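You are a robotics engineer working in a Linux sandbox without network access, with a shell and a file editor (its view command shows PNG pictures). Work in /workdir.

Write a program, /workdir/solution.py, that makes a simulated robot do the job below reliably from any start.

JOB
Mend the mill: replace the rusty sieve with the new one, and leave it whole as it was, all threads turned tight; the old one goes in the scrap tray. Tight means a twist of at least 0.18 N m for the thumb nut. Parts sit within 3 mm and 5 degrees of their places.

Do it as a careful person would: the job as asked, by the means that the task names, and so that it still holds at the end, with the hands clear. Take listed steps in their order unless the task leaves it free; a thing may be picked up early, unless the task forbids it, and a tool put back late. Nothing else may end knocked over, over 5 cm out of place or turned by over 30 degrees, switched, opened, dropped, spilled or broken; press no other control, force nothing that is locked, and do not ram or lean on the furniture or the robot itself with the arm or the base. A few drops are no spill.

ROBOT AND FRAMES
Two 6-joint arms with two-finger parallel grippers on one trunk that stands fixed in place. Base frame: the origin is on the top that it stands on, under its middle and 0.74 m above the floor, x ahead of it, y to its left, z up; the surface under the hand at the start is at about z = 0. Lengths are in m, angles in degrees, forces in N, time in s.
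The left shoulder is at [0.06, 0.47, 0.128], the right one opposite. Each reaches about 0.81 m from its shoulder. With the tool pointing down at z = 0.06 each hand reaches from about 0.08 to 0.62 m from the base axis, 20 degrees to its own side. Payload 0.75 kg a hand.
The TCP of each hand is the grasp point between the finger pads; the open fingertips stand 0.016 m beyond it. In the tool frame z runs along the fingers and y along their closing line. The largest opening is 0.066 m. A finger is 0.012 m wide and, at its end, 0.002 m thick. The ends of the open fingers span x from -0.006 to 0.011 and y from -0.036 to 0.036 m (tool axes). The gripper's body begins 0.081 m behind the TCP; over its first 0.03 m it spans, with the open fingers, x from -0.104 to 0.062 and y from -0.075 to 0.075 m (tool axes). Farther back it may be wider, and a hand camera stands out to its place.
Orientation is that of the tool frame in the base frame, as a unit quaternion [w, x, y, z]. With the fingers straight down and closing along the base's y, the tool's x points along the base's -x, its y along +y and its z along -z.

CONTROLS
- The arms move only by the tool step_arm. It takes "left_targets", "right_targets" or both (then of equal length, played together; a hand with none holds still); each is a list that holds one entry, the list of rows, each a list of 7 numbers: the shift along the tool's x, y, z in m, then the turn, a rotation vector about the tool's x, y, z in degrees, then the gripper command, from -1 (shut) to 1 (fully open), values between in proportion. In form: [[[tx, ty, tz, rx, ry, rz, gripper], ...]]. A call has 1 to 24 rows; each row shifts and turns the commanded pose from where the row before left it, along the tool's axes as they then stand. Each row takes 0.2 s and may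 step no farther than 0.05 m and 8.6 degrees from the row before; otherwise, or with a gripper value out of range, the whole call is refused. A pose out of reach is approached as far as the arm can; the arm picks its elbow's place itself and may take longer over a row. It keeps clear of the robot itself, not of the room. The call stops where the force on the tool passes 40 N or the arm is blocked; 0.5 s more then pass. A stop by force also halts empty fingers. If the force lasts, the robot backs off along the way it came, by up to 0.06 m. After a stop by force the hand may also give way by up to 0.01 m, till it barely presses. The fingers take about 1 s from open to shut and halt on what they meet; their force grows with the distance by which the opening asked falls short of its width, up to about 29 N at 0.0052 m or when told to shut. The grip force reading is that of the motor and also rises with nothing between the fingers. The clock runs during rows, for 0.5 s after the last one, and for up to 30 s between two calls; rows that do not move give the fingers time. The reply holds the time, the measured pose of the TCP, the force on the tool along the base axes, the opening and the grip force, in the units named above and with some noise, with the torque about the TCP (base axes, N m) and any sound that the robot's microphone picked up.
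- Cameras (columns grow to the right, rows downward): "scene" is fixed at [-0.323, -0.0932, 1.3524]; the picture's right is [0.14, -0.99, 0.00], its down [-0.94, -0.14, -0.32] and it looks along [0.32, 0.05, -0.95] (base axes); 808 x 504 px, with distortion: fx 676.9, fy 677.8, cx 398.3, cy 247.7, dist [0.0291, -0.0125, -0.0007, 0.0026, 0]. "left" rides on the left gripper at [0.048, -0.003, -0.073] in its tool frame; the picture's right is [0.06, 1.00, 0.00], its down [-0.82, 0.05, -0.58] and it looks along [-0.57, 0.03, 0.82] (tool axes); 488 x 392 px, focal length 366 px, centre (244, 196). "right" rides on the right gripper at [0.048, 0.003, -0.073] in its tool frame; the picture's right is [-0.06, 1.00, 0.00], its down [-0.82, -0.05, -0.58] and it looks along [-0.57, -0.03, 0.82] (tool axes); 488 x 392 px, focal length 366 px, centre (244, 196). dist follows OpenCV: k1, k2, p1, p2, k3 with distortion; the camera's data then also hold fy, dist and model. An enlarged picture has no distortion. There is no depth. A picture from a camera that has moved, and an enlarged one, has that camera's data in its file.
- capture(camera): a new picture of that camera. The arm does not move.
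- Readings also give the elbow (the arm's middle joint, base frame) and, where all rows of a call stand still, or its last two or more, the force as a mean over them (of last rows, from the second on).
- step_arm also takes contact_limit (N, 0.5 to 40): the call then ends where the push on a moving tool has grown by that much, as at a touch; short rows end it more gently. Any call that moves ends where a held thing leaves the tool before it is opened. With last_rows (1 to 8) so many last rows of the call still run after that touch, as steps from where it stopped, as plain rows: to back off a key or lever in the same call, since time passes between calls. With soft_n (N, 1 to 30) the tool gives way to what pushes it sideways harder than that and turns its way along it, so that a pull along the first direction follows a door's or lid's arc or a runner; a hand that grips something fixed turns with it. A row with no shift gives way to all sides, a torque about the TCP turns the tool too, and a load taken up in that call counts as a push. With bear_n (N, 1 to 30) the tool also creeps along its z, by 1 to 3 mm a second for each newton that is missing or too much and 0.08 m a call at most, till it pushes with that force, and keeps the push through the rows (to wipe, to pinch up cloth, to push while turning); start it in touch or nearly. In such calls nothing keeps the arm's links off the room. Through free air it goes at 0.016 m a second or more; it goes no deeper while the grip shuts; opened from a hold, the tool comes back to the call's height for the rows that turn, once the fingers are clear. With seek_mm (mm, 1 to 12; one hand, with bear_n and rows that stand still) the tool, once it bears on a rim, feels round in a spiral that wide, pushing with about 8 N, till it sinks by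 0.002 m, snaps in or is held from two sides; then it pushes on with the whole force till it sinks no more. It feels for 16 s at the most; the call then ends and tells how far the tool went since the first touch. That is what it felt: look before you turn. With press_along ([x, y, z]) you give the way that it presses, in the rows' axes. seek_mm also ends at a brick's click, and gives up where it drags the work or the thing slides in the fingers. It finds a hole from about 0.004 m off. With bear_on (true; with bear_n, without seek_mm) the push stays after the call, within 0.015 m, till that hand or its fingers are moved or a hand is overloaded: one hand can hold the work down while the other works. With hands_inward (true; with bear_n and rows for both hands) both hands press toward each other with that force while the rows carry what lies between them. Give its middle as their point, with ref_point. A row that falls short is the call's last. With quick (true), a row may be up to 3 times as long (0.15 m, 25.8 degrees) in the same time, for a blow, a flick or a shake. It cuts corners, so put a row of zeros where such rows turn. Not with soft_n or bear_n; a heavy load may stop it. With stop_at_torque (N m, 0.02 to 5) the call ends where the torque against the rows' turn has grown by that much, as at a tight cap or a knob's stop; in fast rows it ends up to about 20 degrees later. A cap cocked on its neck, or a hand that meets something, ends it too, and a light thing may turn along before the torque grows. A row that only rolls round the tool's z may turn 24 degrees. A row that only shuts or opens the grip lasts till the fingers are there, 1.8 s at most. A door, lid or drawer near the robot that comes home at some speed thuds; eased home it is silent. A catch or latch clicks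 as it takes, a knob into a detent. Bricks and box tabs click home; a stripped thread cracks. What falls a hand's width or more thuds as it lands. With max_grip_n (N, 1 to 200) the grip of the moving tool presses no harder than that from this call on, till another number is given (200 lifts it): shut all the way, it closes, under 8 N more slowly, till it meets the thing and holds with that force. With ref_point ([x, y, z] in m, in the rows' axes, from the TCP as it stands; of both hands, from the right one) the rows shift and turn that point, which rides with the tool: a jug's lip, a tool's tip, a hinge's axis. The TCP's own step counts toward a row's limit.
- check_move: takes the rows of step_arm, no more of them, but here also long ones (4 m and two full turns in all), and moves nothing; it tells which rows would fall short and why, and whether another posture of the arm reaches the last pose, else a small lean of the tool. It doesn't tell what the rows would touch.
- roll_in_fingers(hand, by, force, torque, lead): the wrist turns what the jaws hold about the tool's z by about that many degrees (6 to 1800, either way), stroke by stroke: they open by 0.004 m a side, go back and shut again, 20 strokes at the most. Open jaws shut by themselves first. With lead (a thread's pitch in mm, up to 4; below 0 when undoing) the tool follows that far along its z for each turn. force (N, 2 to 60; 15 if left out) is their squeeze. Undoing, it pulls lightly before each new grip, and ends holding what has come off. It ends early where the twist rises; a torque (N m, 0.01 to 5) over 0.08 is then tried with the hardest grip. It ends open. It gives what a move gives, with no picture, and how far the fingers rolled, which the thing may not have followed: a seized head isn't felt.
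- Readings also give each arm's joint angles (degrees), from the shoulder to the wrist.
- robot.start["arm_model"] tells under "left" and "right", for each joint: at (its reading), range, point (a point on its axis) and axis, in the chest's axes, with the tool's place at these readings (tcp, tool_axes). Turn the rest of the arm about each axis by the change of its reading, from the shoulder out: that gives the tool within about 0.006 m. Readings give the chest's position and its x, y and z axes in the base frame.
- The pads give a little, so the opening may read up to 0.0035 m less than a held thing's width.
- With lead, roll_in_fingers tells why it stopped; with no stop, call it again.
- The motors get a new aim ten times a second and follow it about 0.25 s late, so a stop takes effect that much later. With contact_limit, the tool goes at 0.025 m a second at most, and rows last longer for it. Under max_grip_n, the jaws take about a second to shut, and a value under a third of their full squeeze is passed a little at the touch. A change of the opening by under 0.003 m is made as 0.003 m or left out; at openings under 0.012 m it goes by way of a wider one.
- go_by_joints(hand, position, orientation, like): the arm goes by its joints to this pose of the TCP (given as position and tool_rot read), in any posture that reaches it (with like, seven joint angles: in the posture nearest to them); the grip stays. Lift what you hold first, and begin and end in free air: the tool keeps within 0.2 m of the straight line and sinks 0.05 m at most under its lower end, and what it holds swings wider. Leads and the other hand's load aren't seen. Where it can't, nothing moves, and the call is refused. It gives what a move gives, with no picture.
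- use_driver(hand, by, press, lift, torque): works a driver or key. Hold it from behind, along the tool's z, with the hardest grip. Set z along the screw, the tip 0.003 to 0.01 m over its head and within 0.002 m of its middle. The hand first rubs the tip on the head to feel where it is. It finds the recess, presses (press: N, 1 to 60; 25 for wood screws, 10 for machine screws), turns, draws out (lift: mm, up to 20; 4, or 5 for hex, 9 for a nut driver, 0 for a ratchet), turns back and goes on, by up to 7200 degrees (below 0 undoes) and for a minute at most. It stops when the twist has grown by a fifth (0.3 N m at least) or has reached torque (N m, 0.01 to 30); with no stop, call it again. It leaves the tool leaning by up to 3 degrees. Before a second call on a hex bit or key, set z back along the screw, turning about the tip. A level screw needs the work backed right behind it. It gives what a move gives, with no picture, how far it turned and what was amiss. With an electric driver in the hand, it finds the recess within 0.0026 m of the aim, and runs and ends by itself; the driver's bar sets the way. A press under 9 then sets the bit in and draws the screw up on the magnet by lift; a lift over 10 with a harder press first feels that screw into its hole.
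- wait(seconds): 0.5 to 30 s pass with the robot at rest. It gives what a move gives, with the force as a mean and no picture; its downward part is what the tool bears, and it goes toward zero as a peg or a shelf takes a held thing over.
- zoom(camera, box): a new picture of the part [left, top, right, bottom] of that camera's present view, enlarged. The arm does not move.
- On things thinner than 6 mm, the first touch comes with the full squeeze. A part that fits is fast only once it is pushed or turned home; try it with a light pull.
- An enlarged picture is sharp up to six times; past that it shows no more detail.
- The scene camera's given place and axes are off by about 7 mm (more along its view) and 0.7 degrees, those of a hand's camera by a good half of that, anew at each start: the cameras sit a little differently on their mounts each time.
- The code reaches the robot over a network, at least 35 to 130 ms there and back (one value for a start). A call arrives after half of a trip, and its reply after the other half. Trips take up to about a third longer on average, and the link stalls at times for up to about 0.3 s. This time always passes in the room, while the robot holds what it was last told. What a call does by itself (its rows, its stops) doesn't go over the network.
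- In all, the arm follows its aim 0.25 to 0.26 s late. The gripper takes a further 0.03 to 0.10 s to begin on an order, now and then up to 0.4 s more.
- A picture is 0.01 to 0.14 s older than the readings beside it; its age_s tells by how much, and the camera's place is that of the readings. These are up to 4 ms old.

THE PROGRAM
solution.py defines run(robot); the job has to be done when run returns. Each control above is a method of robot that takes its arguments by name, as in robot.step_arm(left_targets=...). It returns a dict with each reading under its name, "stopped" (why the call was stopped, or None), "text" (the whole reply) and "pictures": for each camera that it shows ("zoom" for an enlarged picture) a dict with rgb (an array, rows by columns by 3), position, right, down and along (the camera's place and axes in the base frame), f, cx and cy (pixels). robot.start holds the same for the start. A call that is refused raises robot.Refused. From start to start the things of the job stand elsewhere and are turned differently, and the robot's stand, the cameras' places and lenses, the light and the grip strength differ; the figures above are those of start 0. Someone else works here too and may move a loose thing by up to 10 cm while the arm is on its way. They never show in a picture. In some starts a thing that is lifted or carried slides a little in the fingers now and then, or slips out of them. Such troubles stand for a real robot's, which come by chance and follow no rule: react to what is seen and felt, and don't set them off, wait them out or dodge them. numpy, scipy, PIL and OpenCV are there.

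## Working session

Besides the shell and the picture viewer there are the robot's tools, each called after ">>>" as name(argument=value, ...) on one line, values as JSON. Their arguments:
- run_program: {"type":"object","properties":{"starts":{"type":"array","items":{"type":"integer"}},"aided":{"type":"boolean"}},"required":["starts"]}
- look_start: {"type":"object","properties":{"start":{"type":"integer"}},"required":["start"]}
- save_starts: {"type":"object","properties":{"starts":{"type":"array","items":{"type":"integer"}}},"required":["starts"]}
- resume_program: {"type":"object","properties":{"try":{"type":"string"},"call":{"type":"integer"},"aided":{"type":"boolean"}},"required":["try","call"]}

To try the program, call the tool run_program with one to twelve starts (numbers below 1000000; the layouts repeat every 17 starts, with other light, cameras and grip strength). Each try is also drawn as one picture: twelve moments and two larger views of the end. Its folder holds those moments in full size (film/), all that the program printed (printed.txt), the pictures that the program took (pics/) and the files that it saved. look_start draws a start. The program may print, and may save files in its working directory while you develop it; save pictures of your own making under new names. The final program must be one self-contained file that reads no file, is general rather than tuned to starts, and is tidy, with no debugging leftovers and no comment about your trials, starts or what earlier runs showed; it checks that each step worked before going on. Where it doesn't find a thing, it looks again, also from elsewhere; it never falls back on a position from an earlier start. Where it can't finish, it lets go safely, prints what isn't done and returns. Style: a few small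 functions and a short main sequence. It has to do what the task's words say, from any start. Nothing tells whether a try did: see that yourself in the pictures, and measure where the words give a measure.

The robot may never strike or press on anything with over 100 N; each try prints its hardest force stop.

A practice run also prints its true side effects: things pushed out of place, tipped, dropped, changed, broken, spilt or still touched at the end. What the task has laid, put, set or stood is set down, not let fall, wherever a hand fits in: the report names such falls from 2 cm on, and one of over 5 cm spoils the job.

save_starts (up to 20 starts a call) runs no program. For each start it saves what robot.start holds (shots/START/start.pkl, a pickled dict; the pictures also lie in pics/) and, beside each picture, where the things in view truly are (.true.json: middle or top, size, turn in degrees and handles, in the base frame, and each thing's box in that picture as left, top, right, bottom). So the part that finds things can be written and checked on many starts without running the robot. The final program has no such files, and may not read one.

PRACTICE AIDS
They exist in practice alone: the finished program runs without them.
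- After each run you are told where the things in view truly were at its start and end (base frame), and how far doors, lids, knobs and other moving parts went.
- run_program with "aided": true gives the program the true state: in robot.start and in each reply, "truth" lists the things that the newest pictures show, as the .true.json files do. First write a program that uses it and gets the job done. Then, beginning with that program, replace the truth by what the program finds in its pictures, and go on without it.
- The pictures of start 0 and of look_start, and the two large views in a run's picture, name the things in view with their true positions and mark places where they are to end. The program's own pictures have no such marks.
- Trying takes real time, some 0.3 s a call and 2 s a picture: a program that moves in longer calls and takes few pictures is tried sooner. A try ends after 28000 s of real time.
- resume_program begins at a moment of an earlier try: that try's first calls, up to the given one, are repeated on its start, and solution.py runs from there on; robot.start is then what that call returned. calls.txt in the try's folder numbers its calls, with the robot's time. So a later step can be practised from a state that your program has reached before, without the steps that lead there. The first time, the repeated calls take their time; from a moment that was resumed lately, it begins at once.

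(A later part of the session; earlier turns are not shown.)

```bash
cd /workdir; cat src/d_arm.py
```

```text
# ---------------------------------------------------------------- arms

CLEAR_LEVEL = 0.185  # at this height the hand and its load pass over the mill
FINGERTIP = 0.016
REACH = 0.7
AISLE = 0.3  # up to this far ahead, the hands cross the table without meeting tall things


def finger_corners(width, side):
    """The end of a finger as the hand's camera sees it, in the tool frame."""
    corners = np.array([[0.0121, 0.0104, -0.004], [0.0087, 0, FINGERTIP],
                        [-0.0018, 0, FINGERTIP], [-0.0089, 0.0019, -0.004]])
    return (corners + [0, width / 2, 0]) * [1, side, 1]


class Arm:
    """One arm, with three poses: as commanded (aim), as read, and as it truly is."""

    def __init__(self, robot, name):
        self.robot, self.name = robot, name
        self.model = robot.start["arm_model"][name]
        self.shoulder = np.add(self.model["point"][1], robot.start["chest position"]) * FLAT
        self.side = np.sign(self.shoulder[1])
        self.offsets = np.zeros(8)  # radians: of the joints, and of the camera about the tool's x and y
        self.surveyed, self.table = False, 0.0
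        self.grip, self.lean = 1.0, 0.0
        self.held = self.held_width = None
        self.held_place = self.held_axes = None  # the held part's pose in the tool frame
        self.note(robot.start)
        self.aim_place, self.aim_axes = self.place, self.axes
        view = View(robot.start["pictures"][name])
        self.camera_axes = self.axes.T @ view.axes
        self.camera = self.camera_given = self.axes.T @ (view.eye - self.place)

    def note(self, reply):
        def read(key):
            return np.array(reply[f"{self.name}_{key}"])

        self.width, self.joints = read("gripper_width"), read("joint angles")
        self.load = np.r_[read("contact_force"), read("ft_torque")]
        self.push, self.twist = self.load[2], self.load[5]
        self.read_place = read("position")
        self.read_axes = Rotation.from_quat(np.roll(read("tool_rot"), -1)).as_matrix()

    def jacobian(self):
        """The tool's shift and turn for each radian of each joint."""
        frame, origin, axes, points = np.eye(3), np.zeros(3), [], []
        for k, (low, high) in enumerate(self.model["range"]):
            if low < high:
                axis, point = np.array(self.model["axis"][k]), np.array(self.model["point"][k])
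                axes.append(frame @ axis)
                points.append(frame @ point + origin)
                frame = frame @ turn(axis * (self.joints[k] - self.model["at"][k]))
                origin = points[-1] - frame @ point
        levers = frame @ self.model["tcp"] + origin - np.array(points)
        return np.hstack([np.cross(axes, levers), axes]).T

    @property
    def place(self):
        return self.read_place + self.jacobian()[:3] @ self.offsets[:6]

    @property
    def axes(self):
        return turn(np.degrees(self.jacobian()[3:] @ self.offsets[:6])) @ self.read_axes

    @property
    def heading(self):
        return bearing(-self.axes[:, 0])

    def play(self, rows, **limits):
        """Run rows of shifts and turns; tell why they were stopped, or None."""
        for first in range(0, len(rows), 24):
            batch = [[*map(float, row), self.grip] for row in rows[first:first + 24]]
            reply = self.robot.step_arm(**{f"{self.name}_targets": [batch]}, **limits)
            self.note(reply)
            if reply["stopped"]:
                self.aim_place, self.aim_axes = self.read_place, self.read_axes
            else:
                for row in batch:
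                    self.aim_place = self.aim_place + self.aim_axes @ row[:3]
                    self.aim_axes = self.aim_axes @ turn(row[3:6])
            if self.held and self.width < self.held_width - 0.006:
                lost, self.held = self.held, None
                raise Failed(f"the {lost.name} slipped from the fingers")
            if reply["stopped"]:
                return reply["stopped"]
        return None

    def shift(self, way, spin=(0, 0, 0), step=0.03):
        """Shift and turn the aim, along and about the base axes."""
        spin = self.aim_axes.T @ spin
        count = int(np.ceil(max(np.linalg.norm(way) / step, np.linalg.norm(spin) / 8.5, 1)))
        return self.play([np.r_[(self.aim_axes @ turn(spin * k / count)).T @ way, spin] / count
                          for k in range(count)])

    def joint_turns(self, way, spin):
        return np.linalg.lstsq(self.jacobian(), np.r_[way, np.radians(spin)], rcond=0.005)[0]

    def turns_to(self, place, axes):
        return self.joint_turns(place - self.read_place, turn_of(axes @ self.read_axes.T))

    def friction(self):
        """How far the aim of each joint has to lead before the joint follows."""
        return np.radians([0.15, 2.5 * span(self.read_place - self.shoulder), 0.43, 0.19, 0.25, 0.2])

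    def reckon_aim(self, old_place, old_axes, most):
        """Correct the record of the aim: a joint that has turned freely trails it by its friction."""
        went, friction = -self.turns_to(old_place, old_axes), self.friction()
        lead = np.clip(self.turns_to(self.aim_place, self.aim_axes), -most * friction, most * friction)
        turned = abs(went) > 0.004 + 0.25 * np.linalg.norm(self.read_place - old_place)
        gap = self.jacobian() @ np.where(turned, np.sign(went) * friction, lead)
        self.aim_place = self.read_place + gap[:3]
        self.aim_axes = turn(np.degrees(gap[3:])) @ self.read_axes

    def move(self, place, axes):
        """Go straight to about this pose through free air."""
        for _ in range(2):
            way = place - self.place + self.read_place - self.aim_place
            spin = turn_of(self.read_axes @ self.axes.T @ axes @ self.aim_axes.T)
            before = self.read_place, self.read_axes
            if self.shift(way, spin):
                raise Failed(f"the {self.name} arm met something")
            self.reckon_aim(*before, most=1)
            askew = np.linalg.norm(turn_of(axes.T @ self.axes))
            if np.linalg.norm(place - self.place) < 0.015 and askew < 2.5:
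                return

    def travel(self, place, heading, lean=None):
        """Go up, across and down to this pose. The hand turns by way of the front."""
        lean = self.lean if lean is None else lean
        if self.place[2] < CLEAR_LEVEL - 0.025:
            self.move(self.place * FLAT + CLEAR_LEVEL * UP, self.axes)
        above = place * FLAT + max(place[2], CLEAR_LEVEL) * UP
        for end in (self.place, above) if abs(above[1] - self.place[1]) > 0.15 else ():
            if end[0] > AISLE + 0.04:
                self.move(np.r_[AISLE, end[1:]], attitude(self.heading_for(end), lean))
        if abs(heading - self.heading) > 150:
            self.move((self.place + above) / 2, attitude((heading + self.heading) / 2, lean))
        self.move(above, attitude(heading, lean))
        if self.place[0] < min(above[0] - 0.05, 0):  # the robot's mast is in the way
            self.move(self.shoulder / 2 + above * UP, self.axes)
            self.move(above, attitude(heading, lean))
        if place[2] < CLEAR_LEVEL:
            self.move(place, attitude(heading, lean))

    def rest(self):
        place = self.shoulder + [0.22, 0, 0.22]
        if np.linalg.norm(place - self.place) > 0.03:
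            self.travel(place, -40 * self.side, 0)

    def bear(self, depth):
        """Aim this far below the tool; beyond the joints' friction, a millimetre is a newton."""
        self.shift((self.read_place[2] - self.aim_place[2] - depth) * UP)

    def relax(self):
        self.shift(self.read_place - self.aim_place, turn_of(self.read_axes @ self.aim_axes.T))

    def creep(self, goal, axes, rise):
        """A step up or down that steers toward the goal and allows for the joints' friction."""
        way = np.clip(0.8 * (goal - self.place) * FLAT, -0.004, 0.004) + rise * UP
        spin = turn_of(axes @ self.axes.T)
        turns = self.joint_turns(way, spin - np.clip(spin, -0.6, 0.6))
        lead = np.sign(turns) * self.turns_to(self.aim_place, self.aim_axes)
        slack = np.clip(0.7 * self.friction() - lead, 0, 1.5 * abs(turns))
        step = self.jacobian() @ (turns + np.sign(turns) * slack)
        before = self.read_place, self.read_axes
        stopped = self.shift(step[:3], np.degrees(step[3:]), step=0.005)
        if self.push < 10:
            self.reckon_aim(*before, most=3)
        return stopped

    def rise(self, height):
        """Go straight up."""
        goal, axes = self.place + height * UP, self.axes
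        for _ in range(20):
            left = goal[2] - self.place[2]
            if left < 0.003:
                return
            if self.creep(goal, axes, min(left + 0.001, 0.012)):
                break
        raise Failed(f"the {self.name} arm is held back")

    def sink(self, goal, axes, beyond=0.0):
        """Go down to the goal in ever shorter steps, and that far beyond it, or till a touch."""
        for _ in range(30):
            level = self.place[2]
            left = level - goal[2]
            if left + beyond < 0.0008:
                return
            step = min(np.clip(left / 2, 0.002, 0.012), left + beyond)
            if self.creep(goal, axes, -step) or (self.push > 15 and level - self.place[2] < 0.4 * step):
                return

    def settle(self, goal, axes):
        """Come down exactly to a goal in free air, with a new run-up if need be."""
        for play in (0.0011, 0.0013, 0.0016, 0.002):
            self.sink(goal, axes)
            if span(goal - self.place) < play and abs(goal[2] - self.place[2]) < 1.6 * play:
                return
            if self.push > 15:
                break
            self.rise(0.02)
        raise Failed(f"the {self.name} hand does not get to its place")

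    def jaws(self, width):
        grip = float(np.clip(width / 0.033 - 1, -1, 1))
        if grip != self.grip:
            self.grip = grip
            self.play([np.zeros(6)])

    def roll(self, angle, step=22.5, **limits):
        """Roll about the fingers; above zero is clockwise as seen from above."""
        count = int(np.ceil(abs(angle) / step))
        return self.play([[0, 0, 0, 0, 0, angle / count]] * count, **limits)

    def look(self, masked=True):
        """A picture from the hand's camera, less the fingers."""
        view = View(self.robot.capture(camera=self.name)["pictures"][self.name])
        self.read_axes = Rotation.from_matrix(view.axes @ self.camera_axes.T).as_matrix()
        self.read_place = view.eye - self.read_axes @ self.camera_given
        place, axes = self.place, self.axes @ turn(np.degrees([*self.offsets[6:], 0]))
        view.eye, view.axes = place + axes @ self.camera, axes @ self.camera_axes
        view.surveyed = self.surveyed
        for side in (-1, 1) if masked else ():
            upper, tip, heel, lower = view.project(place + finger_corners(self.width, side) @ axes.T)
            upper, lower = tip + 4 * (upper - tip), heel + 4 * (lower - heel)
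            view.hide([upper, tip, heel, lower, [upper[0], lower[1]]])
        return view

    def look_past(self):
        """A picture less the fingers and what they hold."""
        view = self.look()
        if self.held:
            body = np.vstack([circle(self.held.girth, level) for level in (0, self.held.face)])[:, :3]
            view.hide(view.project(self.place + (self.held_place + body @ self.held_axes.T) @ self.axes.T))
        return view

    def find_camera(self):
        """Correct the camera's place on the hand by where it sees the fingertips."""
        outline = []
        for side, kind in ((-1, DARKER), (1, LIGHTER)):
            corners = finger_corners(self.width, side)
            outline += [line(start, end, kind) for start, end in zip(corners, corners[1:])]
        view, slack = self.look(masked=False), np.array([0.004, 0.004, 0.004, 0.2, 0.2, 0.4])
        nudges = np.array(list(product((0, -0.006, 0.006), repeat=3))) * [1, 1, 2] @ view.axes.T
        fit = best_of(fit_outline(view, np.vstack(outline), place, self.axes, slack, (30, 20, 10, 5, 3, 2))
                      for place in self.place + nudges)
        if fit.quality > 0.8:
            tips = np.array([0.003, 0, FINGERTIP])
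            self.camera = self.camera + tips - self.axes.T @ (fit.place + fit.axes @ tips - self.place)
        return fit.quality > 0.8

    def compass(self):
        """Headings in which the camera sees all the table that this arm reaches."""
        return np.arange(-105, 50, 25) * self.side

    def look_toward(self, heading):
        self.travel(self.shoulder + 0.22 * toward(heading) + 0.3 * UP, heading, -12)
        self.jaws(0.066)
        return self.look()

    def headings(self, place):
        """The least and the greatest heading that the hand can have at a place."""
        return np.clip(bearing(place - self.shoulder) + np.array([-155, 155]), -90, 90)

    def lean_for(self, place, level):
        """How far the fingers have to lean outward to get that high over a place."""
        return float(np.clip(200 * (span(place - self.shoulder) - 0.5) + 160 * (level - CLEAR_LEVEL), 0, 25))

    def heading_for(self, place, back=0.0):
        """The easiest heading with which the hand, that far short of a place, clears the robot."""
        def cost(heading):
            hand = place - back * toward(heading)
            nose = hand + 0.1 * toward(heading)
            return (abs(heading - bearing(place - self.shoulder)) / 3000 + max(0.14 - span(nose), 0)
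                    + max(0.21 - span(hand - self.shoulder), 0))

        return min(range(-90, 91, 5), key=cost)
```

```bash
cd /workdir; sed -n 1,350p src/e_steps.py
```

```text
# ---------------------------------------------------------------- finding things

ASTRAY, ON_TABLE, ON_POST, FITTED = range(4)
BY_THE_MILL = 0.16  # within this distance of the post, the bowl is in the hand's way
SURVEY_POSES = [(0, 0, 0.1, 0.22), (0, 15, 0.13, 0.19), (0, 0, 0.06, 0.19), (0, 0, 0.03, 0.17),
                (45, 0, 0.08, 0.2), (85, 0, 0.05, 0.19)]


class Bench:
    """The two arms and what is known of the things on the table."""

    def __init__(self, robot):
        self.robot = robot
        self.arms = [Arm(robot, name) for name in ("left", "right")]
        self.fitter, self.carrier = self.arms  # the arm at the mill and that at the tray
        self.places = {}
        self.states = {part: ON_TABLE if part is NEW_SIEVE else ON_POST for part in BODIES}
        self.threaded = True  # whether the nut may hold on to the post
        self.scene_error = np.zeros(3)
        self.ground = self.room = None  # points of the table and the free space round each, low and high
        self.handle = self.knob_home = None  # bearings of the mill's handle and the crank's knob

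    def nearest(self, place):
        return min(self.fitter, self.carrier, key=lambda arm: span(place - arm.shoulder))

    def arm_for(self, part, place):
        if part not in SIEVES:
            return self.fitter
        return self.carrier if span(place - self.carrier.shoulder) < 0.5 else self.nearest(place)

    def is_mounted(self, thing):
        return self.states.get(thing) in (ON_POST, FITTED)

    def room_at(self, place):
        return [room.flat[span(self.ground - place).argmin()] for room in self.room]

    def is_cramped(self, arm, place):
        """Whether the upright hand would meet something tall that stands beyond this place."""
        return place[0] > AISLE and self.room_at(place + 0.03 * unit(place - arm.shoulder))[1] < 0.055

    def draw_back(self, arm, hand):
        """A place for the hand on the way to this one that is clear of what stands beyond the aisle."""
        while hand[0] > AISLE and max(self.room_at(hand)) < 0.08:
            hand = hand + 0.01 * unit((arm.shoulder - hand) * FLAT)
        return hand

    def can_search(self, arm, thing, place):
        """Whether the arm reaches a place to which the thing may have come: near by, or on bare table."""
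        is_near = any(span(place - self.places.get(known, place)) < 0.12 for known in (thing, MILL, TRAY))
        was_bare = not self.room or self.room_at(place)[0] > 0.012
        return (is_near or was_bare) and span(place - arm.shoulder) < REACH and off_robot(place, 0.02)

    def scene(self, corners):
        """The scene camera's picture of this part of the table."""
        wide = View(self.robot.start["pictures"]["scene"])
        points = np.array([[x, y, z] for x in corners[:, 0] for y in corners[:, 1] for z in (0, 0.1)])
        pixels = np.clip(wide.project(points), 0, wide.clear.shape[::-1]).astype(int)
        box = pixels.min(axis=0).tolist() + pixels.max(axis=0).tolist()
        view = View(self.robot.zoom(camera="scene", box=box)["pictures"]["zoom"])
        view.eye = view.eye - self.scene_error
        return view

    def outlooks(self, place=None):
        """Pictures of the table: the scene camera's, near a place first, then those of the hands."""
        tiles = [square(np.array([0.2, y]), 0.3) for y in (0, -0.35, 0.35)]
        for corners in tiles if place is None else [square(place, 0.22)] + tiles:
            self.clear()
            yield self.scene(corners)
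        for arm in dict.fromkeys([self.carrier, self.fitter]):
            for heading in arm.compass():
                self.clear(but=arm)
                yield arm.look_toward(heading)

    def clear(self, but=None):
        for arm in self.arms:
            if arm is not but:
                arm.rest()


def sightings(bench, thing):
    """Where a thing may be: where it was last, then wherever a picture shows its like."""
    last = bench.places.get(thing)
    if last is not None:
        yield last * FLAT
    for view in bench.outlooks(last):
        fit = find_in(view, thing, 0.0)
        if fit:
            yield (fit.place + thing.face * fit.axes[:, 2]) * FLAT
    raise Failed(f"the {thing.name} was not found")


def look_at(arm, thing, place, far=False):
    """Look for a thing near a place, from high up or from near by."""
    height = 0.28 if far else 0.14 + 1.4 * thing.radius
    back = 0.108 if far else thing.radius + 0.25 * height - 0.048
    heading = arm.heading_for(place, back)
    arm.travel(place * FLAT - back * toward(heading) + (thing.face + height - 0.073) * UP, heading, 0)
    arm.jaws(0.066)
    return find_in(arm.look(), thing, arm.table, square(place, 0.13 + thing.radius))


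def locate(bench, arm, thing):
    """Find a thing from high up and then measure it from near by."""
    for guess in sightings(bench, thing):
        if not bench.can_search(arm, thing, guess):
            continue
        bench.clear(but=arm)
        fit = look_at(arm, thing, guess, far=True)
        if fit and (thing.radius < 0.08 or span(fit.place - guess) > 0.03):
            guess = fit.place
            fit = look_at(arm, thing, guess)
        if fit and span(fit.place - guess) < 0.03:
            bench.places[thing] = fit.place + thing.face * (fit.axes[:, 2] - UP)
            return bench.places[thing]


def survey_pose(arm, mill, swing, lean, back, level):
    """The mill as the hand sees it when swung that far round from the arm's own direction."""
    ahead = bearing(mill - arm.shoulder)
    heading = np.clip(ahead + swing * arm.side, -90, 90)
    hand = mill - back * toward(heading) + level * UP
    arm.travel(hand - max(span(hand - arm.shoulder) - 0.52, 0) * toward(ahead), heading, lean)
    view = arm.look()
    return best_of([fit_thing(view, MILL, mill, rise=0.005, lean=3),
                    find_in(view, MILL, mill[2], square(mill, 0.2))])


def survey(bench, arm):
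    """Fit the arm's offsets so that all views show the mill level and in one place."""
    arm.offsets, arm.surveyed = np.zeros(8), False
    place = locate(bench, arm, MILL) * FLAT
    terms = [np.diag(1 / np.r_[np.radians([1, 1, 1.5, 2.5, 2.5, 2.5, 0.4, 0.4]), np.inf, np.inf, 0.002])]
    values = [np.zeros(11)]
    for pose in SURVEY_POSES + [(155, 0, 0.04, 0.2)] * (arm is bench.fitter):
        fit = survey_pose(arm, place, *pose)
        if fit.quality < 0.62:
            continue
        top = fit.place + 0.07 * fit.axes[:, 2]
        slopes = np.c_[arm.jacobian(), np.r_[np.zeros((3, 2)), arm.axes[:, :2]]]
        shifts = slopes[:3] + np.cross(slopes[3:].T, top - arm.place).T
        terms += [np.c_[shifts, -np.eye(3)] / 0.0006, np.c_[slopes[3:5], np.zeros((2, 3))] / 0.003,
                  np.c_[slopes[:3], np.zeros((3, 3))] / 0.02]
        values += [(shifts @ arm.offsets - top + 0.07 * UP) / 0.0006,
                   (slopes[3:5] @ arm.offsets + np.cross(fit.axes[:, 2], UP)[:2]) / 0.003, np.zeros(3)]
        answer = np.linalg.lstsq(np.vstack(terms), np.concatenate(values), rcond=None)[0]
        arm.offsets, place = answer[:8], answer[8:]
    if len(terms) < 12 or np.std(np.vstack(terms) @ answer - np.concatenate(values)) > 1.8:
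        raise Failed(f"the {arm.name} camera's views of the mill disagree")
    arm.surveyed, arm.table, bench.places[MILL] = True, place[2], place


def mill_stands(bench, arm):
    """Whether the mill under the hand stands as it did; if enough shows, it is measured anew."""
    fit = fit_thing(arm.look_past(), MILL, bench.places[MILL] * FLAT + arm.table * UP, rise=0.002, lean=0.3)
    if fit.seen > 0.1 and (fit.quality < 0.35 or fit.place[2] > arm.table + 0.006):
        return False
    if fit.seen > 0.2:
        bench.places[MILL] = fit.place + MILL.face * (fit.axes[:, 2] - UP)
    return True


def fit_part(view, part, foot, rise=0.003):
    """The best fit of a part that stands near this place; the nut may be cocked."""
    fit = fit_thing(view, part, foot, rise=rise)
    if part is not NUT or fit.quality > 0.7:
        return fit
    cocked = best_of(fit_thing(view, part, foot + 0.002 * toward(way), turn(7 * toward(way + 90)), 0.003, 3)
                     for way in range(0, 360, 60))
    cocked = fit_thing(view, part, cocked.place, cocked.axes, 0.003, 5)
    return cocked if cocked.quality > 0.75 else fit


def stands_at(arm, part, foot, play=0.0045):
    """Whether the hand's camera sees the part standing at this place."""
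    view = arm.look()
    fit = fit_part(view, part, foot)
    return (fit.quality > part.quality and (abs(fit.place - foot) < play * (1 + FLAT)).all()
            and view.share(part.colour, fit.place + part.face * UP, 0.7 * part.radius) > 0.4)


def handle_bearing(bench):
    """Which way the mill's handle points."""
    mill = bench.places[MILL]
    for view in bench.outlooks(mill):
        fit = find_in(view, MILL, 0.0, square(mill, 0.2)) or Fit(mill, np.eye(3), 0.0, 0.0)
        handle = red_bearing(view, fit.place + HANDLE_LEVEL * fit.axes[:, 2], 0.17, 0.001)
        if handle is not None:
            return handle
    raise Failed("the mill's handle was not found")


def knob_bearing(arm, foot):
    """Which way the knob of the crank at this place points."""
    heading = arm.heading_for(foot, 0.1)
    for back in (0.11, 0.06, 0.16):
        arm.travel(foot - back * toward(heading) + 0.24 * UP, heading, 0)
        arm.jaws(0.066)
        knob = red_bearing(arm.look(), foot + 0.08 * UP, 0.07, 0.00036)
        if knob is not None:
            return knob
    raise Failed("the crank's knob is not in view")


def map_room(bench):
    """See where the table is bare, with nothing over it."""
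    cell, free = 0.005, [False, False]
    for view in bench.outlooks():
        for k, (level, colour) in enumerate([(0.0, is_table), (0.1, is_ground)]):
            points, tones, clear = view.plan(WORKSPACE, level, cell)
            free[k] = free[k] | np.pad((clear & colour(*cv2.split(tones)))[2:-2, 2:-2], 2)
    bench.ground = points * FLAT
    bench.room = [cell * cv2.distanceTransform(cv2.medianBlur(np.uint8(f), 3), cv2.DIST_L2, 5) for f in free]


def free_spot(bench, arm, part, distance=0.0, reserved=()):
    """A bare place for a part: in easy reach, apart from other things, about that far from the mill."""
    def size(thing):
        return 0.082 if thing is CRANK else thing.radius

    ground, (low, high), mill = bench.ground, bench.room, bench.places[MILL]
    handle = toward(bench.handle) * np.clip((ground - mill) @ toward(bench.handle), 0, HANDLE_END)[..., None]
    high = np.min([high, span(ground - mill) - MILL.radius, span(ground - mill - handle) - 0.012], axis=0)
    loose = [(other, place) for other, place in bench.places.items() if not bench.is_mounted(other)]
    for other, place in [*loose, *reserved]:
        if other is not part:
            low = np.minimum(low, span(ground - place) - size(other))
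    spare = np.min([low - max(size(part), 0.05), (high - 0.082) / 2,
                    0.13 - abs(span(ground - arm.shoulder) - 0.35), ground[..., 0] - 0.08], axis=0)
    merit = np.minimum(spare, 0.022) - 0.04 * abs(span(ground - mill) - distance)
    best = np.unravel_index(merit.argmax(), merit.shape)
    if spare[best] < 0 and span(bench.places.get(part, mill) - mill) > BY_THE_MILL:
        return bench.places[part] * FLAT + arm.table * UP
    if spare[best] < -0.02:
        raise Failed(f"there is no room for the {part.name}")
    return ground[best] + arm.table * UP


# ---------------------------------------------------------------- handling parts

def rest_level(part):
    """How high the part's foot is when it lies loose on the post."""
    return POST_TOP - 0.0015 if part is NUT else part.seat


def grip_place(part, foot, heading):
    """Where the tool has to be to hold a part in the middle of the pads; the nut, on its axis."""
    return foot + (part.top - part.depth + FINGERTIP) * UP + (part is not NUT) * 0.0025 * toward(heading)


def grip(arm, part):
    arm.jaws(0)
    if abs(arm.width + 0.0015 - part.width) > 0.003:
        raise Failed(f"the fingers missed the {part.name}")


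def let_go(arm):
    arm.held = None
    arm.relax()
    arm.jaws(arm.width + 0.019)
    arm.rise(0.025)


def take_hold(bench, arm, part, foot, heading):
    """Look at a standing part once more from just above it, and grip it."""
    arm.jaws(part.width + 0.018)
    arm.travel(grip_place(part, foot, heading) + 0.03 * UP, heading)
    fit = fit_part(arm.look(), part, foot, rise=0.001)
    if fit.quality < part.quality:
        raise Failed(f"the {part.name} is not where it was")
    bench.places[part] = fit.place
    arm.settle(grip_place(part, fit.place, heading), attitude(heading, arm.lean))
    grip(arm, part)


def pick(bench, arm, part):
    """Find a part, on the post or on the table, grip it and lift it clear."""
    mounted, bench.states[part] = bench.is_mounted(part), ASTRAY
    if mounted and part is NUT and bench.threaded:
        unscrew(bench, arm)
    foot = locate(bench, arm, MILL) + rest_level(part) * UP if mounted else locate(bench, arm, part)
    heading, yaw = arm.heading_for(foot), 0
    if part is CRANK:
        yaw = knob_bearing(arm, foot)
        heading = yaw + np.clip(bench.knob_home, *arm.headings(bench.places[MILL])) - bench.knob_home
        heading = np.clip(wrap(heading if abs(wrap(heading)) < 100 else heading + 180), *arm.headings(foot))
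    elif not mounted and bench.is_cramped(arm, foot):
        raise Failed(f"there is no room for the hand over the {part.name}")
    take_hold(bench, arm, part, foot, heading)
    low, axes = arm.place, arm.axes
    arm.held, arm.held_width = part, arm.width
    arm.held_place, arm.held_axes = axes.T @ (bench.places[part] - low) * [1, 0, 1], axes.T @ turn(yaw * UP)
    arm.rise(0.012 + mounted * (POST_TOP - rest_level(part)))
    bench.threaded = mounted and not mill_stands(bench, arm)
    if bench.threaded:
        arm.sink(low, axes)
        let_go(arm)
        raise Failed(f"the mill comes up with the {part.name}")


def check_hold(arm):
    """Measure how the part sits in the fingers; it may have slid down in them."""
    part, view = arm.held, arm.look()
    foot, axes = arm.place + arm.axes @ arm.held_place, arm.axes @ arm.held_axes
    fits = [fit_thing(view, part, foot - slide * UP, axes, rise=0.003, lean=4) for slide in (0, 0.005, 0.01)]
    fit = fits[0] if fits[0].quality > 0.7 else best_of(fits)
    if fit.quality < part.quality or tilt(fit.axes.T @ axes) > (3 if part is NUT else 5):
        raise Failed(f"the {part.name} has shifted in the fingers")
    face = fit.place + part.face * fit.axes[:, 2]
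    arm.held_place = arm.axes.T @ (face - arm.place) - part.face * arm.held_axes[:, 2]


def set_down(bench, arm, foot, lean):
    """Stand the held part on a level place. A hand that leans far does so toward the table's end."""
    part = arm.held
    heading = arm.heading_for(foot) if abs(lean) < 20 else -90 * arm.side * np.sign(lean)
    axes = attitude(heading, lean)
    goal = foot - axes @ arm.held_place
    arm.travel(goal + 0.06 * UP, heading, lean)
    bench.places[part] = foot
    arm.sink(goal, axes, beyond=0.005)
    let_go(arm)


def slip_on(bench, arm, heading):
    """Lower the held part over the post till it sits."""
    part, axes = arm.held, attitude(heading, arm.lean)
    arm.travel(bench.places[MILL] - axes @ arm.held_place + (POST_TOP + 0.03) * UP, heading)
    check_hold(arm)
    if not mill_stands(bench, arm):
        raise Failed("the mill is not where it was")
    entry = POST_TOP - part.hollow
    for count in range(12):
        goal = bench.places[MILL] - axes @ arm.held_place + 0.001 * np.sqrt(count) * toward(137.5 * count)
        arm.settle(goal + (entry + 0.004) * UP, axes)
        arm.sink(goal + (entry - 0.004) * UP, axes)
        if arm.push < 15:
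            arm.sink(goal + rest_level(part) * UP, axes, beyond=0.004)
        if abs(arm.place[2] - goal[2] - rest_level(part)) < 0.004:
            return
        arm.rise(goal[2] + entry + 0.01 - arm.place[2])
        check_hold(arm)
    raise Failed(f"the {part.name} does not go down the post")


def aim_crank(bench, arm, foot, heading):
    """Turn the crank on the post till its knob points as it did at first."""
    for _ in range(3):
        error = wrap(knob_bearing(arm, foot) - bench.knob_home)
        if abs(error) < 2.5:
            return
```

```bash
cd /workdir; sed -n 351,700p src/e_steps.py
```

```text
        take_hold(bench, arm, CRANK, foot, heading)
        arm.roll(error)
        heading = arm.heading
        let_go(arm)


# ---------------------------------------------------------------- the nut

TIGHT = 0.38  # N m as read, which includes the wrist's friction


def meet_nut(bench, arm, heading, level):
    """Bring the open fingers round the nut, which is about that high; tell how high it is."""
    if abs(arm.heading - heading) > 10 or span(arm.place - bench.places[MILL]) > 0.01:
        mill = locate(bench, arm, MILL)
        arm.jaws(NUT.width + 0.014)
        arm.travel(grip_place(NUT, mill + level * UP, heading) + 0.03 * UP, heading)
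    nut = fit_part(arm.look(), NUT, bench.places[MILL] + level * UP)
    if nut.quality < NUT.quality:
        raise Failed("the thumb nut is not on the post")
    if tilt(nut.axes) > 4 and nut.place[2] > bench.places[MILL][2] + NUT.seat + 0.004:
        bench.threaded = False
        raise Failed("the thumb nut sits cocked on the post")
    top = nut.place + NUT.top * nut.axes[:, 2]
    bench.places[MILL] = top * FLAT + bench.places[MILL] * UP
    goal = grip_place(NUT, top - NUT.top * UP, heading)
    if span(goal - arm.place) > 0.0013 or abs(goal[2] - arm.place[2]) > 0.003:
        arm.settle(goal, attitude(heading))
        arm.relax()
    return top[2] - NUT.top - bench.places[MILL][2]


def stroke(arm, work):
    """Grip the nut, do the work on it, open and roll back."""
    start = arm.heading
    grip(arm, NUT)
    outcome = work()
    arm.relax()
    arm.jaws(NUT.width + 0.014)
    arm.roll(arm.heading - start)
    return outcome


def unscrew(bench, arm):
    """Turn the nut left till it is at the post's end and rises no more."""
    def work():
        arm.bear(0.009)
        arm.roll(arm.heading - last, stop_at_torque=0.15 if is_high else 2)

    levels = [NUT.seat + 0.003]
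    first, last = arm.headings(bench.places[MILL])
    for _ in range(26):
        levels.append(meet_nut(bench, arm, first, levels[-1]))
        is_high = levels[-1] > POST_TOP - 0.004
        if is_high and len(levels) > 4 and levels[-1] - levels[-4] < 0.0009:
            bench.threaded = False
            arm.rise(0.025)
            return
        stroke(arm, work)
    raise Failed("the thumb nut does not come off")


def turn_home(arm, last):
    """Turn the nut right, bearing on it so that the mill stays put; tell whether it got tight."""
    arm.bear(0.011)
    arm.roll(arm.heading - last, step=12, stop_at_torque=0.15)
    for _ in range(int((arm.heading - last) / 4)):
        arm.bear(0.013)
        arm.roll(4)
        if arm.twist > TIGHT:
            return True
    return False


def tighten(bench, arm):
    """Screw down the nut that the hand has set on the post."""
    arm.held, bench.threaded, levels = None, True, [rest_level(NUT)]
    last, first = arm.headings(bench.places[MILL])
    while not stroke(arm, lambda: turn_home(arm, last)):
        levels.append(meet_nut(bench, arm, first, levels[-1]))
        if len(levels) > 5 and levels[-1] > levels[-6] - 0.001:
            raise Failed("the thumb nut does not take the thread")
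    arm.rise(0.025)


# ---------------------------------------------------------------- mishaps

def landing_places(bench, part):
    """Where a part may have fallen: where it was last, in the mill, or where its colour shows."""
    last = bench.places.get(part, bench.places[MILL])
    yield from (last, bench.places[MILL])
    for view in bench.outlooks(last):
        yield from (fit.place for fit in [find_in(view, part, 0.0)] if fit)
        for patch in silhouettes(view, BODIES[part], 0.04, WORKSPACE):
            middle = patch.mean(axis=0)
            if view.share(is_ground, middle, span(patch - middle).max() + 0.008) > 0.3:
                yield middle


def measure_fallen(bench, arm, body, place, distance, least):
    """The middle and the axis of a body that lies near this place, from four sides; or None."""
    choices = []
    for heading in np.linspace(*arm.headings(place), 4):
        axes = attitude(heading)
        hand = place - axes @ (arm.camera + distance * unit(arm.camera_axes[:, 2] + 0.4 * UP))
        arm.travel(bench.draw_back(arm, hand * FLAT) + max(hand[2], CLEAR_LEVEL + 0.02) * UP, heading, 0)
        view = arm.look()
        found = silhouettes(view, body, place[2], square(place, 0.16))
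        found.sort(key=lambda patch: span(patch.mean(axis=0) - place))
        choices.append([touching_planes(view, patch) for patch in found[:2]] + [np.zeros((0, 5))])
    fits = [fit_body(planes, body) for planes in map(np.vstack, product(*choices)) if len(planes) > 24]
    touches, middle, axis = max(fits, key=lambda fit: fit[0], default=(0, place, UP))
    gap = middle[2] - arm.table + min(level * axis[2] - radius * span(axis) for radius, level in body.profile)
    if touches < least or not -0.015 < gap < 0.09 + body.level or not off_robot(middle, 0.02):
        return None
    return middle - (gap < 0.008) * gap * UP, axis


def approach(bench, arm, part, middle, axis):
    """The heading and the lean with which to grip a fallen part, and the part's own lean then."""
    aside = (middle - bench.places[MILL]) * FLAT
    outward = 25 if bench.is_cramped(arm, middle) else arm.lean_for(middle, CLEAR_LEVEL + BODIES[part].level)
    way = aside if span(axis) < 0.2 or (part in (NUT, COLLAR) and span(aside) < 0.135) else axis
    heading = wrap(2 * bearing(way)) / 2 if outward < 5 else arm.heading_for(middle)
    heading = np.clip(heading, *arm.headings(middle))
    slant = np.degrees(np.arctan2(-axis @ toward(heading), axis[2]))
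    most = (20 if span(aside) < BY_THE_MILL else 36) * (span(middle - arm.shoulder) > 0.24)
    if outward >= 5:
        return heading, outward, slant
    if span(aside) < 0.135 and middle[2] < arm.table + 0.025:
        return heading, -19 * unit(aside) @ toward(heading), slant  # in under the bowl's rim
    return heading, np.clip(slant, -most, most), slant


def stand_up(bench, arm, part, middle, axis):
    """Grip a fallen part across its axis, swing it upright and stand it on the table."""
    body, spot = BODIES[part], free_spot(bench, arm, part, 0.35)
    heading, lean, slant = approach(bench, arm, part, middle, axis)
    last_lean = np.clip(lean - slant, -body.swing, body.swing)
    pinch, axes = np.array([0.0025, 0, FINGERTIP - body.depth]), attitude(heading, lean)
    arm.jaws(part.width + 0.018)
    arm.travel(middle - axes @ pinch + 0.06 * UP, heading, lean)
    arm.sink(middle - axes @ pinch, axes)
    arm.relax()
    arm.jaws(0)
    if arm.width < 0.008:
        raise Failed(f"the fingers missed the {part.name}")
    arm.held, arm.held_width = part, arm.width
    arm.held_place = pinch - body.level * attitude(0, last_lean)[2]
    arm.rise(0.03)
    for place in (middle, spot):
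        arm.move(place * FLAT + (CLEAR_LEVEL + body.level) * UP, axes)
    set_down(bench, arm, spot, last_lean)


def find_pose(bench, arm, part, place):
    """The middle and the axis of a part that stands or lies near this place; or None."""
    body, mill = BODIES[part], bench.places[MILL]
    fit = span(place - mill) > 0.05 and look_at(arm, part, place, far=True)
    if fit and bench.can_search(arm, part, fit.place):
        fit = look_at(arm, part, fit.place, far=span(fit.place - mill) < BY_THE_MILL) or fit
        foot = fit.place * FLAT + arm.table * UP
        if part is NUT and stands_at(arm, BOSS, foot, play=0.0065):
            return foot + (part.top - body.level) * UP, -UP
        if stands_at(arm, part, foot, play=0.0065):
            return foot + body.level * UP, UP
    pose = measure_fallen(bench, arm, body, place * FLAT + 0.05 * UP, 0.33, 30)
    least = 27 if pose and span(pose[0] - mill) < BY_THE_MILL else 48
    return pose and measure_fallen(bench, arm, body, pose[0], 0.22, least)


def retrieve(bench, part):
    """Look for a part that has gone astray. Note where it stands, or go a step toward standing it up."""
    mill, visited = locate(bench, bench.fitter, MILL), []
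    if stands_at(bench.fitter, part, mill + rest_level(part) * UP, play=0.013):
        bench.states[part] = ON_POST
        return
    for place in landing_places(bench, part):
        arm = bench.arm_for(part, place)
        if not bench.can_search(arm, part, place) or any(span(place - other) < 0.04 for other in visited):
            continue
        visited.append(place)
        bench.clear(but=arm)
        pose = find_pose(bench, arm, part, place)
        if pose:
            middle, axis = pose
            is_by_mill = span(middle - mill) < BY_THE_MILL
            if axis[2] == 1 and (part is CRANK or not (is_by_mill or bench.is_cramped(arm, middle))):
                bench.places[part], bench.states[part] = middle * FLAT, ON_TABLE
            elif is_by_mill and bench.is_mounted(CRANK):
                take_apart(bench)
            else:
                stand_up(bench, arm, part, middle, axis)
            return
    if not bench.is_mounted(CRANK):
        raise Failed(f"the {part.name} was not found")
    take_apart(bench)  # the part may lie under the paddles


def back_off(bench):
    """Set down whatever a hand holds, and take the hands away."""
    for arm in bench.arms:
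        if arm.held:
            arm.rise(0.05)
            set_down(bench, arm, free_spot(bench, arm, arm.held), arm.lean)
        elif arm.place[2] < CLEAR_LEVEL - 0.025:
            let_go(arm)
    bench.clear()


def recover(bench):
    """After a mishap, see to it that each part is on the post or stands on the table."""
    back_off(bench)
    for _ in range(6):
        strays = [part for part, state in bench.states.items() if state == ASTRAY]
        if not strays:
            return
        retrieve(bench, strays[0])
    raise Failed(f"the {strays[0].name} cannot be stood up")


# ---------------------------------------------------------------- the job

def get_ready(bench):
    """Find the things, and learn how the arms and their cameras truly stand."""
    bench.clear()
    for arm in bench.arms:
        retries = (arm.look_toward(heading) and arm.find_camera() for heading in arm.compass())
        if not (arm.find_camera() or any(retries)):
            raise Failed(f"the {arm.name} camera does not see the fingers")
    for thing in (TRAY, MILL):
        bench.places[thing] = next(sightings(bench, thing))
    rough = bench.places[MILL]
    bench.fitter, bench.carrier = bench.nearest(rough), bench.nearest(bench.places[TRAY])
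    if bench.carrier is not bench.fitter:
        survey(bench, bench.carrier)
        bench.carrier.lean = min(bench.carrier.lean_for(bench.places[MILL], CLEAR_LEVEL), 17.0)
    survey(bench, bench.fitter)
    bench.scene_error += rough - bench.places[MILL] * FLAT
    bench.knob_home = knob_bearing(bench.fitter, bench.places[MILL] + CRANK.seat * UP)
    bench.handle = handle_bearing(bench)
    locate(bench, bench.carrier, NEW_SIEVE)
    map_room(bench)


def take_apart(bench):
    arm, spots = bench.fitter, []
    for part in filter(bench.is_mounted, (CRANK, COLLAR, NUT)):
        spots.insert(0, (part, free_spot(bench, arm, part, reserved=spots)))
    for part, spot in spots:
        pick(bench, arm, part)
        set_down(bench, arm, spot, arm.lean)
        if not (stands_at(arm, part, spot) or look_at(arm, part, spot)):
            raise Failed(f"the {part.name} does not stand where it was set down")
        bench.states[part] = ON_TABLE


def scrap_sieve(bench):
    arm = bench.carrier
    if not bench.is_mounted(OLD_SIEVE) and bench.arm_for(OLD_SIEVE, bench.places[OLD_SIEVE]) is not arm:
        put_on(bench, OLD_SIEVE)  # the hands pass it on by way of the post
    tray = locate(bench, arm, TRAY)
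    pick(bench, arm, OLD_SIEVE)
    set_down(bench, arm, tray + 0.004 * UP, arm.lean)
    if span(locate(bench, arm, OLD_SIEVE) - locate(bench, arm, TRAY)) > 0.02:
        raise Failed("the rusty sieve is not in the tray")
    bench.states[OLD_SIEVE] = ON_TABLE


def put_on(bench, part):
    """Fetch a part and seat it on the post; the nut is turned tight."""
    arm = bench.arm_for(part, bench.places[part])
    if part is CRANK:
        handle = handle_bearing(bench)
        bench.knob_home, bench.handle = wrap(bench.knob_home + handle - bench.handle), handle
    mill = locate(bench, arm, MILL)
    heading = arm.headings(mill)[1] if part is NUT else arm.heading_for(mill)
    if part in SIEVES:
        arm.travel(grip_place(part, mill + (POST_TOP + 0.02) * UP, heading), heading)
        mill_stands(bench, arm)  # measured now, as the sieve will hide it
    pick(bench, arm, part)
    if part is CRANK:
        knob = bearing(attitude(0) @ arm.held_axes[:, 0])
        heading = np.clip(wrap(bench.knob_home - knob), *arm.headings(mill) + [-5, 5])
    slip_on(bench, arm, heading)
    if part is NUT:
        tighten(bench, arm)
    else:
        let_go(arm)
    seat = bench.places[MILL] * FLAT + (arm.table + part.seat) * UP
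    if not stands_at(arm, part, seat):
        raise Failed(f"the {part.name} does not sit in its place")
    if part is CRANK:
        aim_crank(bench, arm, seat, heading)
    bench.states[part] = FITTED


def put_together(bench):
    for part in (NEW_SIEVE, CRANK, COLLAR, NUT):
        if bench.states[part] != FITTED:
            put_on(bench, part)


def attempt(bench, *steps):
    """Do the steps, and tell whether they worked."""
    try:
        for step in steps:
            step(bench)
    except (Failed, bench.robot.Refused) as mishap:
        print(f"Mishap: {mishap}.")
        return False
    return True


STEPS = [
    ("find the things", get_ready),
    ("take off the thumb nut, the collar and the crank", take_apart),
    ("put the rusty sieve in the scrap tray", scrap_sieve),
    ("put the mill together with the new sieve and tighten the nut", put_together),
    ("take the hands away", Bench.clear),
]


def run(robot):
    bench = Bench(robot)
    for done, (_, step) in enumerate(STEPS):
        if not (attempt(bench, step) or any(attempt(bench, recover, step) for _ in range(12))):
            attempt(bench, back_off)
            print("Not done: " + "; ".join(name for name, _ in STEPS[done:]) + ".")
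            return
    print("The mill is mended.")
```

```bash
cd /workdir; python3 dev/show.py 4 0.8 052_139:0,1,2,3,4,5,13,14,21,23,24,25; ls runs/052_start139/pics | head -20
```

```text
000_left.json
000_left.png
000_right.json
000_right.png
000_scene.json
000_scene.png
005_left.json
005_left.png
006_right.json
006_right.png
007_zoom.json
007_zoom.png
008_zoom.json
008_zoom.png
011_right.json
011_right.png
013_zoom.json
013_zoom.png
016_right.json
016_right.png
```

View /workdir/dev/m.png

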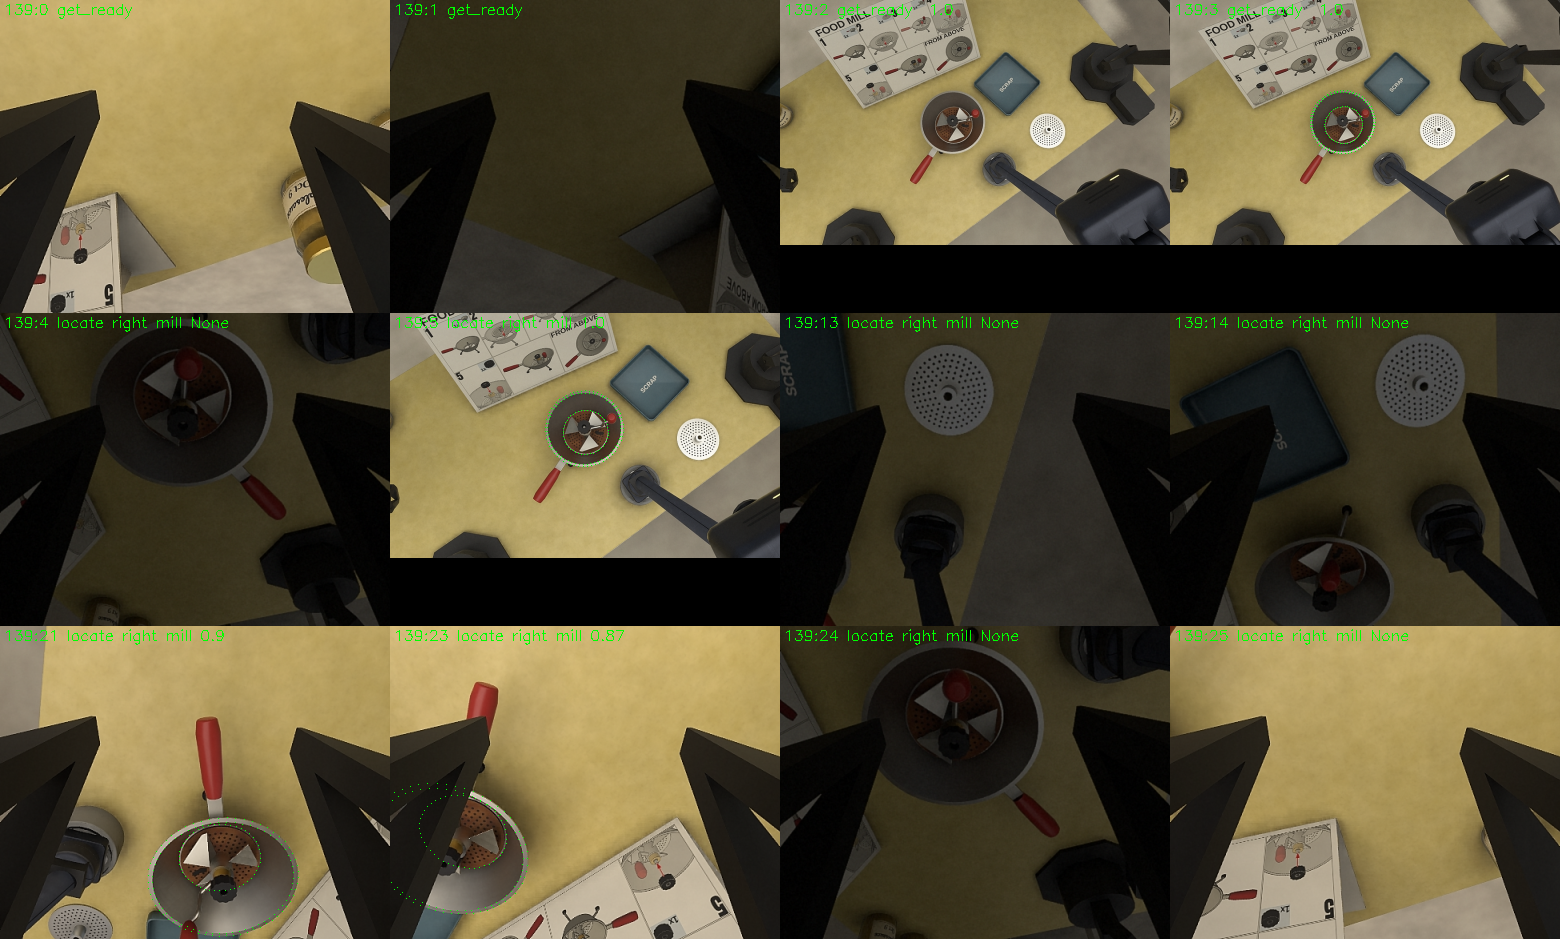

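```bash
cd /workdir; cat > dev/bright.py <<'E'
import glob, cv2, numpy as np, re
seen={}
for d in sorted(glob.glob('runs/*_start*'))+sorted(glob.glob('shots/*')):
    s=int(re.findall(r'(\d+)$',d)[0])
    if s in seen: continue
    r=[]
    for c in ('scene','left','right'):
        im=cv2.imread(f'{d}/pics/000_{c}.png')
        if im is None: break
        rgb=cv2.GaussianBlur(im[...,::-1].astype(np.float32),(0,0),1.5)+1
        l=np.log(rgb); y=l[...,1]-l[...,2]; rd=l[...,0]-l[...,1]
        t=(y>0.28)&(y<0.7)&(rd>-0.06)&(rd<0.24)&(rgb.mean(2)>0.4*np.percentile(rgb.mean(2),95))
        r.append((np.median(rgb.mean(2)[t]) if t.any() else 0, t.mean(), np.percentile(rgb.mean(2),95), np.median(y[t]), np.median(rd[t])))
    if len(r)==3: seen[s]=r
for k,c in enumerate(('scene','left','right')):
    v=sorted((round(float(r[k][0])),s) for s,r in seen.items())
    print(c,len(v),v[:8],v[len(v)//2],v[-6:])
    v=sorted((round(float(r[k][2])),s) for s,r in seen.items())
    print('  p95',v[:8],v[len(v)//2],v[-6:])
    v=sorted((round(float(r[k][1]),2),s) for s,r in seen.items())
    print('  share',v[:8],v[len(v)//2],v[-6:])
    v=sorted((round(float(r[k][3]),2),s) for s,r in seen.items())
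    print('  yellow',v[:5],v[len(v)//2],v[-5:])
    v=sorted((round(float(r[k][4]),2),s) for s,r in seen.items())
    print('  red',v[:5],v[len(v)//2],v[-5:])
print(seen[139])
for f in sorted(glob.glob('runs/052_start139/pics/*right.png'))[:200:8]:
    im=cv2.imread(f); print(f[-14:], np.percentile(im.mean(2),[5,50,95]).round())
E
python3 dev/bright.py; cat runs/052_start139/pics/011_right.json
```

```text
scene 142 [(123, 36), (129, 134), (133, 74), (133, 137), (133, 144), (135, 1), (139, 69), (140, 19)] (160, 51) [(184, 146), (185, 142), (188, 136), (190, 115), (192, 120), (208, 0)]
  p95 [(151, 134), (157, 74), (164, 123), (164, 137), (165, 122), (166, 36), (167, 1), (167, 19)] (186, 17) [(214, 136), (217, 142), (218, 53), (220, 115), (222, 120), (232, 0)]
  share [(0.12, 127), (0.16, 48), (0.17, 31), (0.19, 58), (0.19, 135), (0.2, 99), (0.2, 106), (0.2, 109)] (0.28, 55) [(0.39, 129), (0.4, 16), (0.41, 46), (0.42, 85), (0.42, 115), (0.45, 36)]
  yellow [(0.35, 91), (0.36, 2), (0.36, 62), (0.36, 68), (0.36, 94)] (0.44, 6) [(0.5, 46), (0.5, 117), (0.5, 145), (0.51, 10), (0.51, 102)]
  red [(-0.02, 124), (0.01, 137), (0.03, 88), (0.04, 2), (0.04, 106)] (0.09, 138) [(0.15, 145), (0.16, 136), (0.18, 127), (0.2, 56), (0.22, 102)]
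left 142 [(125, 71), (126, 41), (130, 13), (130, 74), (131, 141), (132, 85), (132, 122), (136, 54)] (154, 136) [(191, 6), (192, 137), (194, 33), (195, 35), (197, 59), (220, 120)]
  p95 [(149, 71), (157, 141), (159, 41), (160, 14), (161, 85), (162, 13), (163, 25), (164, 69)] (185, 45) [(215, 146), (220, 135), (223, 120), (224, 6), (227, 53), (235, 33)]
  share [(0.08, 53), (0.1, 19), (0.11, 58), (0.12, 96), (0.13, 121), (0.13, 126), (0.14, 7), (0.14, 63)] (0.27, 143) [(0.44, 25), (0.45, 93), (0.46, 42), (0.46, 59), (0.46, 127), (0.48, 76)]
  yellow [(0.3, 18), (0.33, 35), (0.34, 137), (0.35, 69), (0.35, 120)] (0.46, 104) [(0.52, 55), (0.52, 73), (0.52, 117), (0.53, 38), (0.54, 134)]
  red [(0.0, 18), (0.03, 72), (0.03, 114), (0.04, 4), (0.04, 19)] (0.1, 87) [(0.15, 37), (0.15, 55), (0.15, 119), (0.16, 95), (0.17, 134)]
right 142 [(37, 139), (115, 67), (122, 105), (124, 42), (124, 134), (124, 135), (127, 19), (127, 37)] (152, 133) [(189, 103), (192, 18), (196, 62), (198, 68), (208, 35), (226, 69)]
  p95 [(47, 139), (129, 67), (148, 42), (148, 105), (150, 13), (153, 73), (154, 134), (154, 135)] (183, 102) [(213, 65), (220, 129), (221, 91), (230, 69), (235, 62), (244, 68)]
  share [(0.12, 10), (0.14, 78), (0.14, 112), (0.17, 95), (0.18, 124), (0.18, 141), (0.19, 107), (0.19, 129)] (0.35, 9) [(0.47, 30), (0.48, 133), (0.48, 135), (0.49, 132), (0.5, 31), (0.5, 81)]
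  yellow [(0.34, 69), (0.36, 91), (0.36, 120), (0.36, 137), (0.37, 18)] (0.45, 56) [(0.51, 124), (0.51, 140), (0.52, 123), (0.55, 55), (0.6, 139)]
  red [(0.02, 144), (0.03, 91), (0.04, 69), (0.04, 99), (0.04, 112)] (0.09, 109) [(0.15, 95), (0.15, 100), (0.16, 124), (0.17, 64), (0.2, 23)]
[(np.float32(147.07207), np.float64(0.3771535635706428), np.float32(172.86713), np.float32(0.466949), np.float32(0.105326176)), (np.float32(141.00934), np.float64(0.17630792070926732), np.float32(167.0224), np.float32(0.5077629), np.float32(0.13848639)), (np.float32(36.948875), np.float64(0.33015849782535966), np.float32(46.75797), np.float32(0.6004306), np.float32(0.1186744))]
/000_right.png [ 2. 35. 47.]
/035_right.png [ 1. 30. 59.]
/079_right.png [ 2. 40. 49.]
/108_right.png [ 2. 34. 58.]
/149_right.png [ 1. 24. 50.]
/176_right.png [ 1. 31. 43.]
/218_right.png [ 1. 24. 48.]
/242_right.png [ 1. 38. 46.]
/285_right.png [ 1. 23. 48.]
/306_right.png [ 1. 36. 45.]
/351_right.png [ 2. 26. 53.]
/370_right.png [ 2. 30. 48.]
/416_right.png [ 1. 23. 47.]
/439_right.png [ 1. 23. 48.]
/479_right.png [ 1. 39. 53.]
/506_right.png [ 2. 27. 54.]
{"position": [0.1496, -0.1058, 0.3657], "right": [-0.9446, 0.3281, -0.0055], "down": [0.2665, 0.777, 0.5704], "along": [0.1914, 0.5373, -0.8214], "f": 366.5, "cx": 244.0, "cy": 196.0, "age_s": 0.024}
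```

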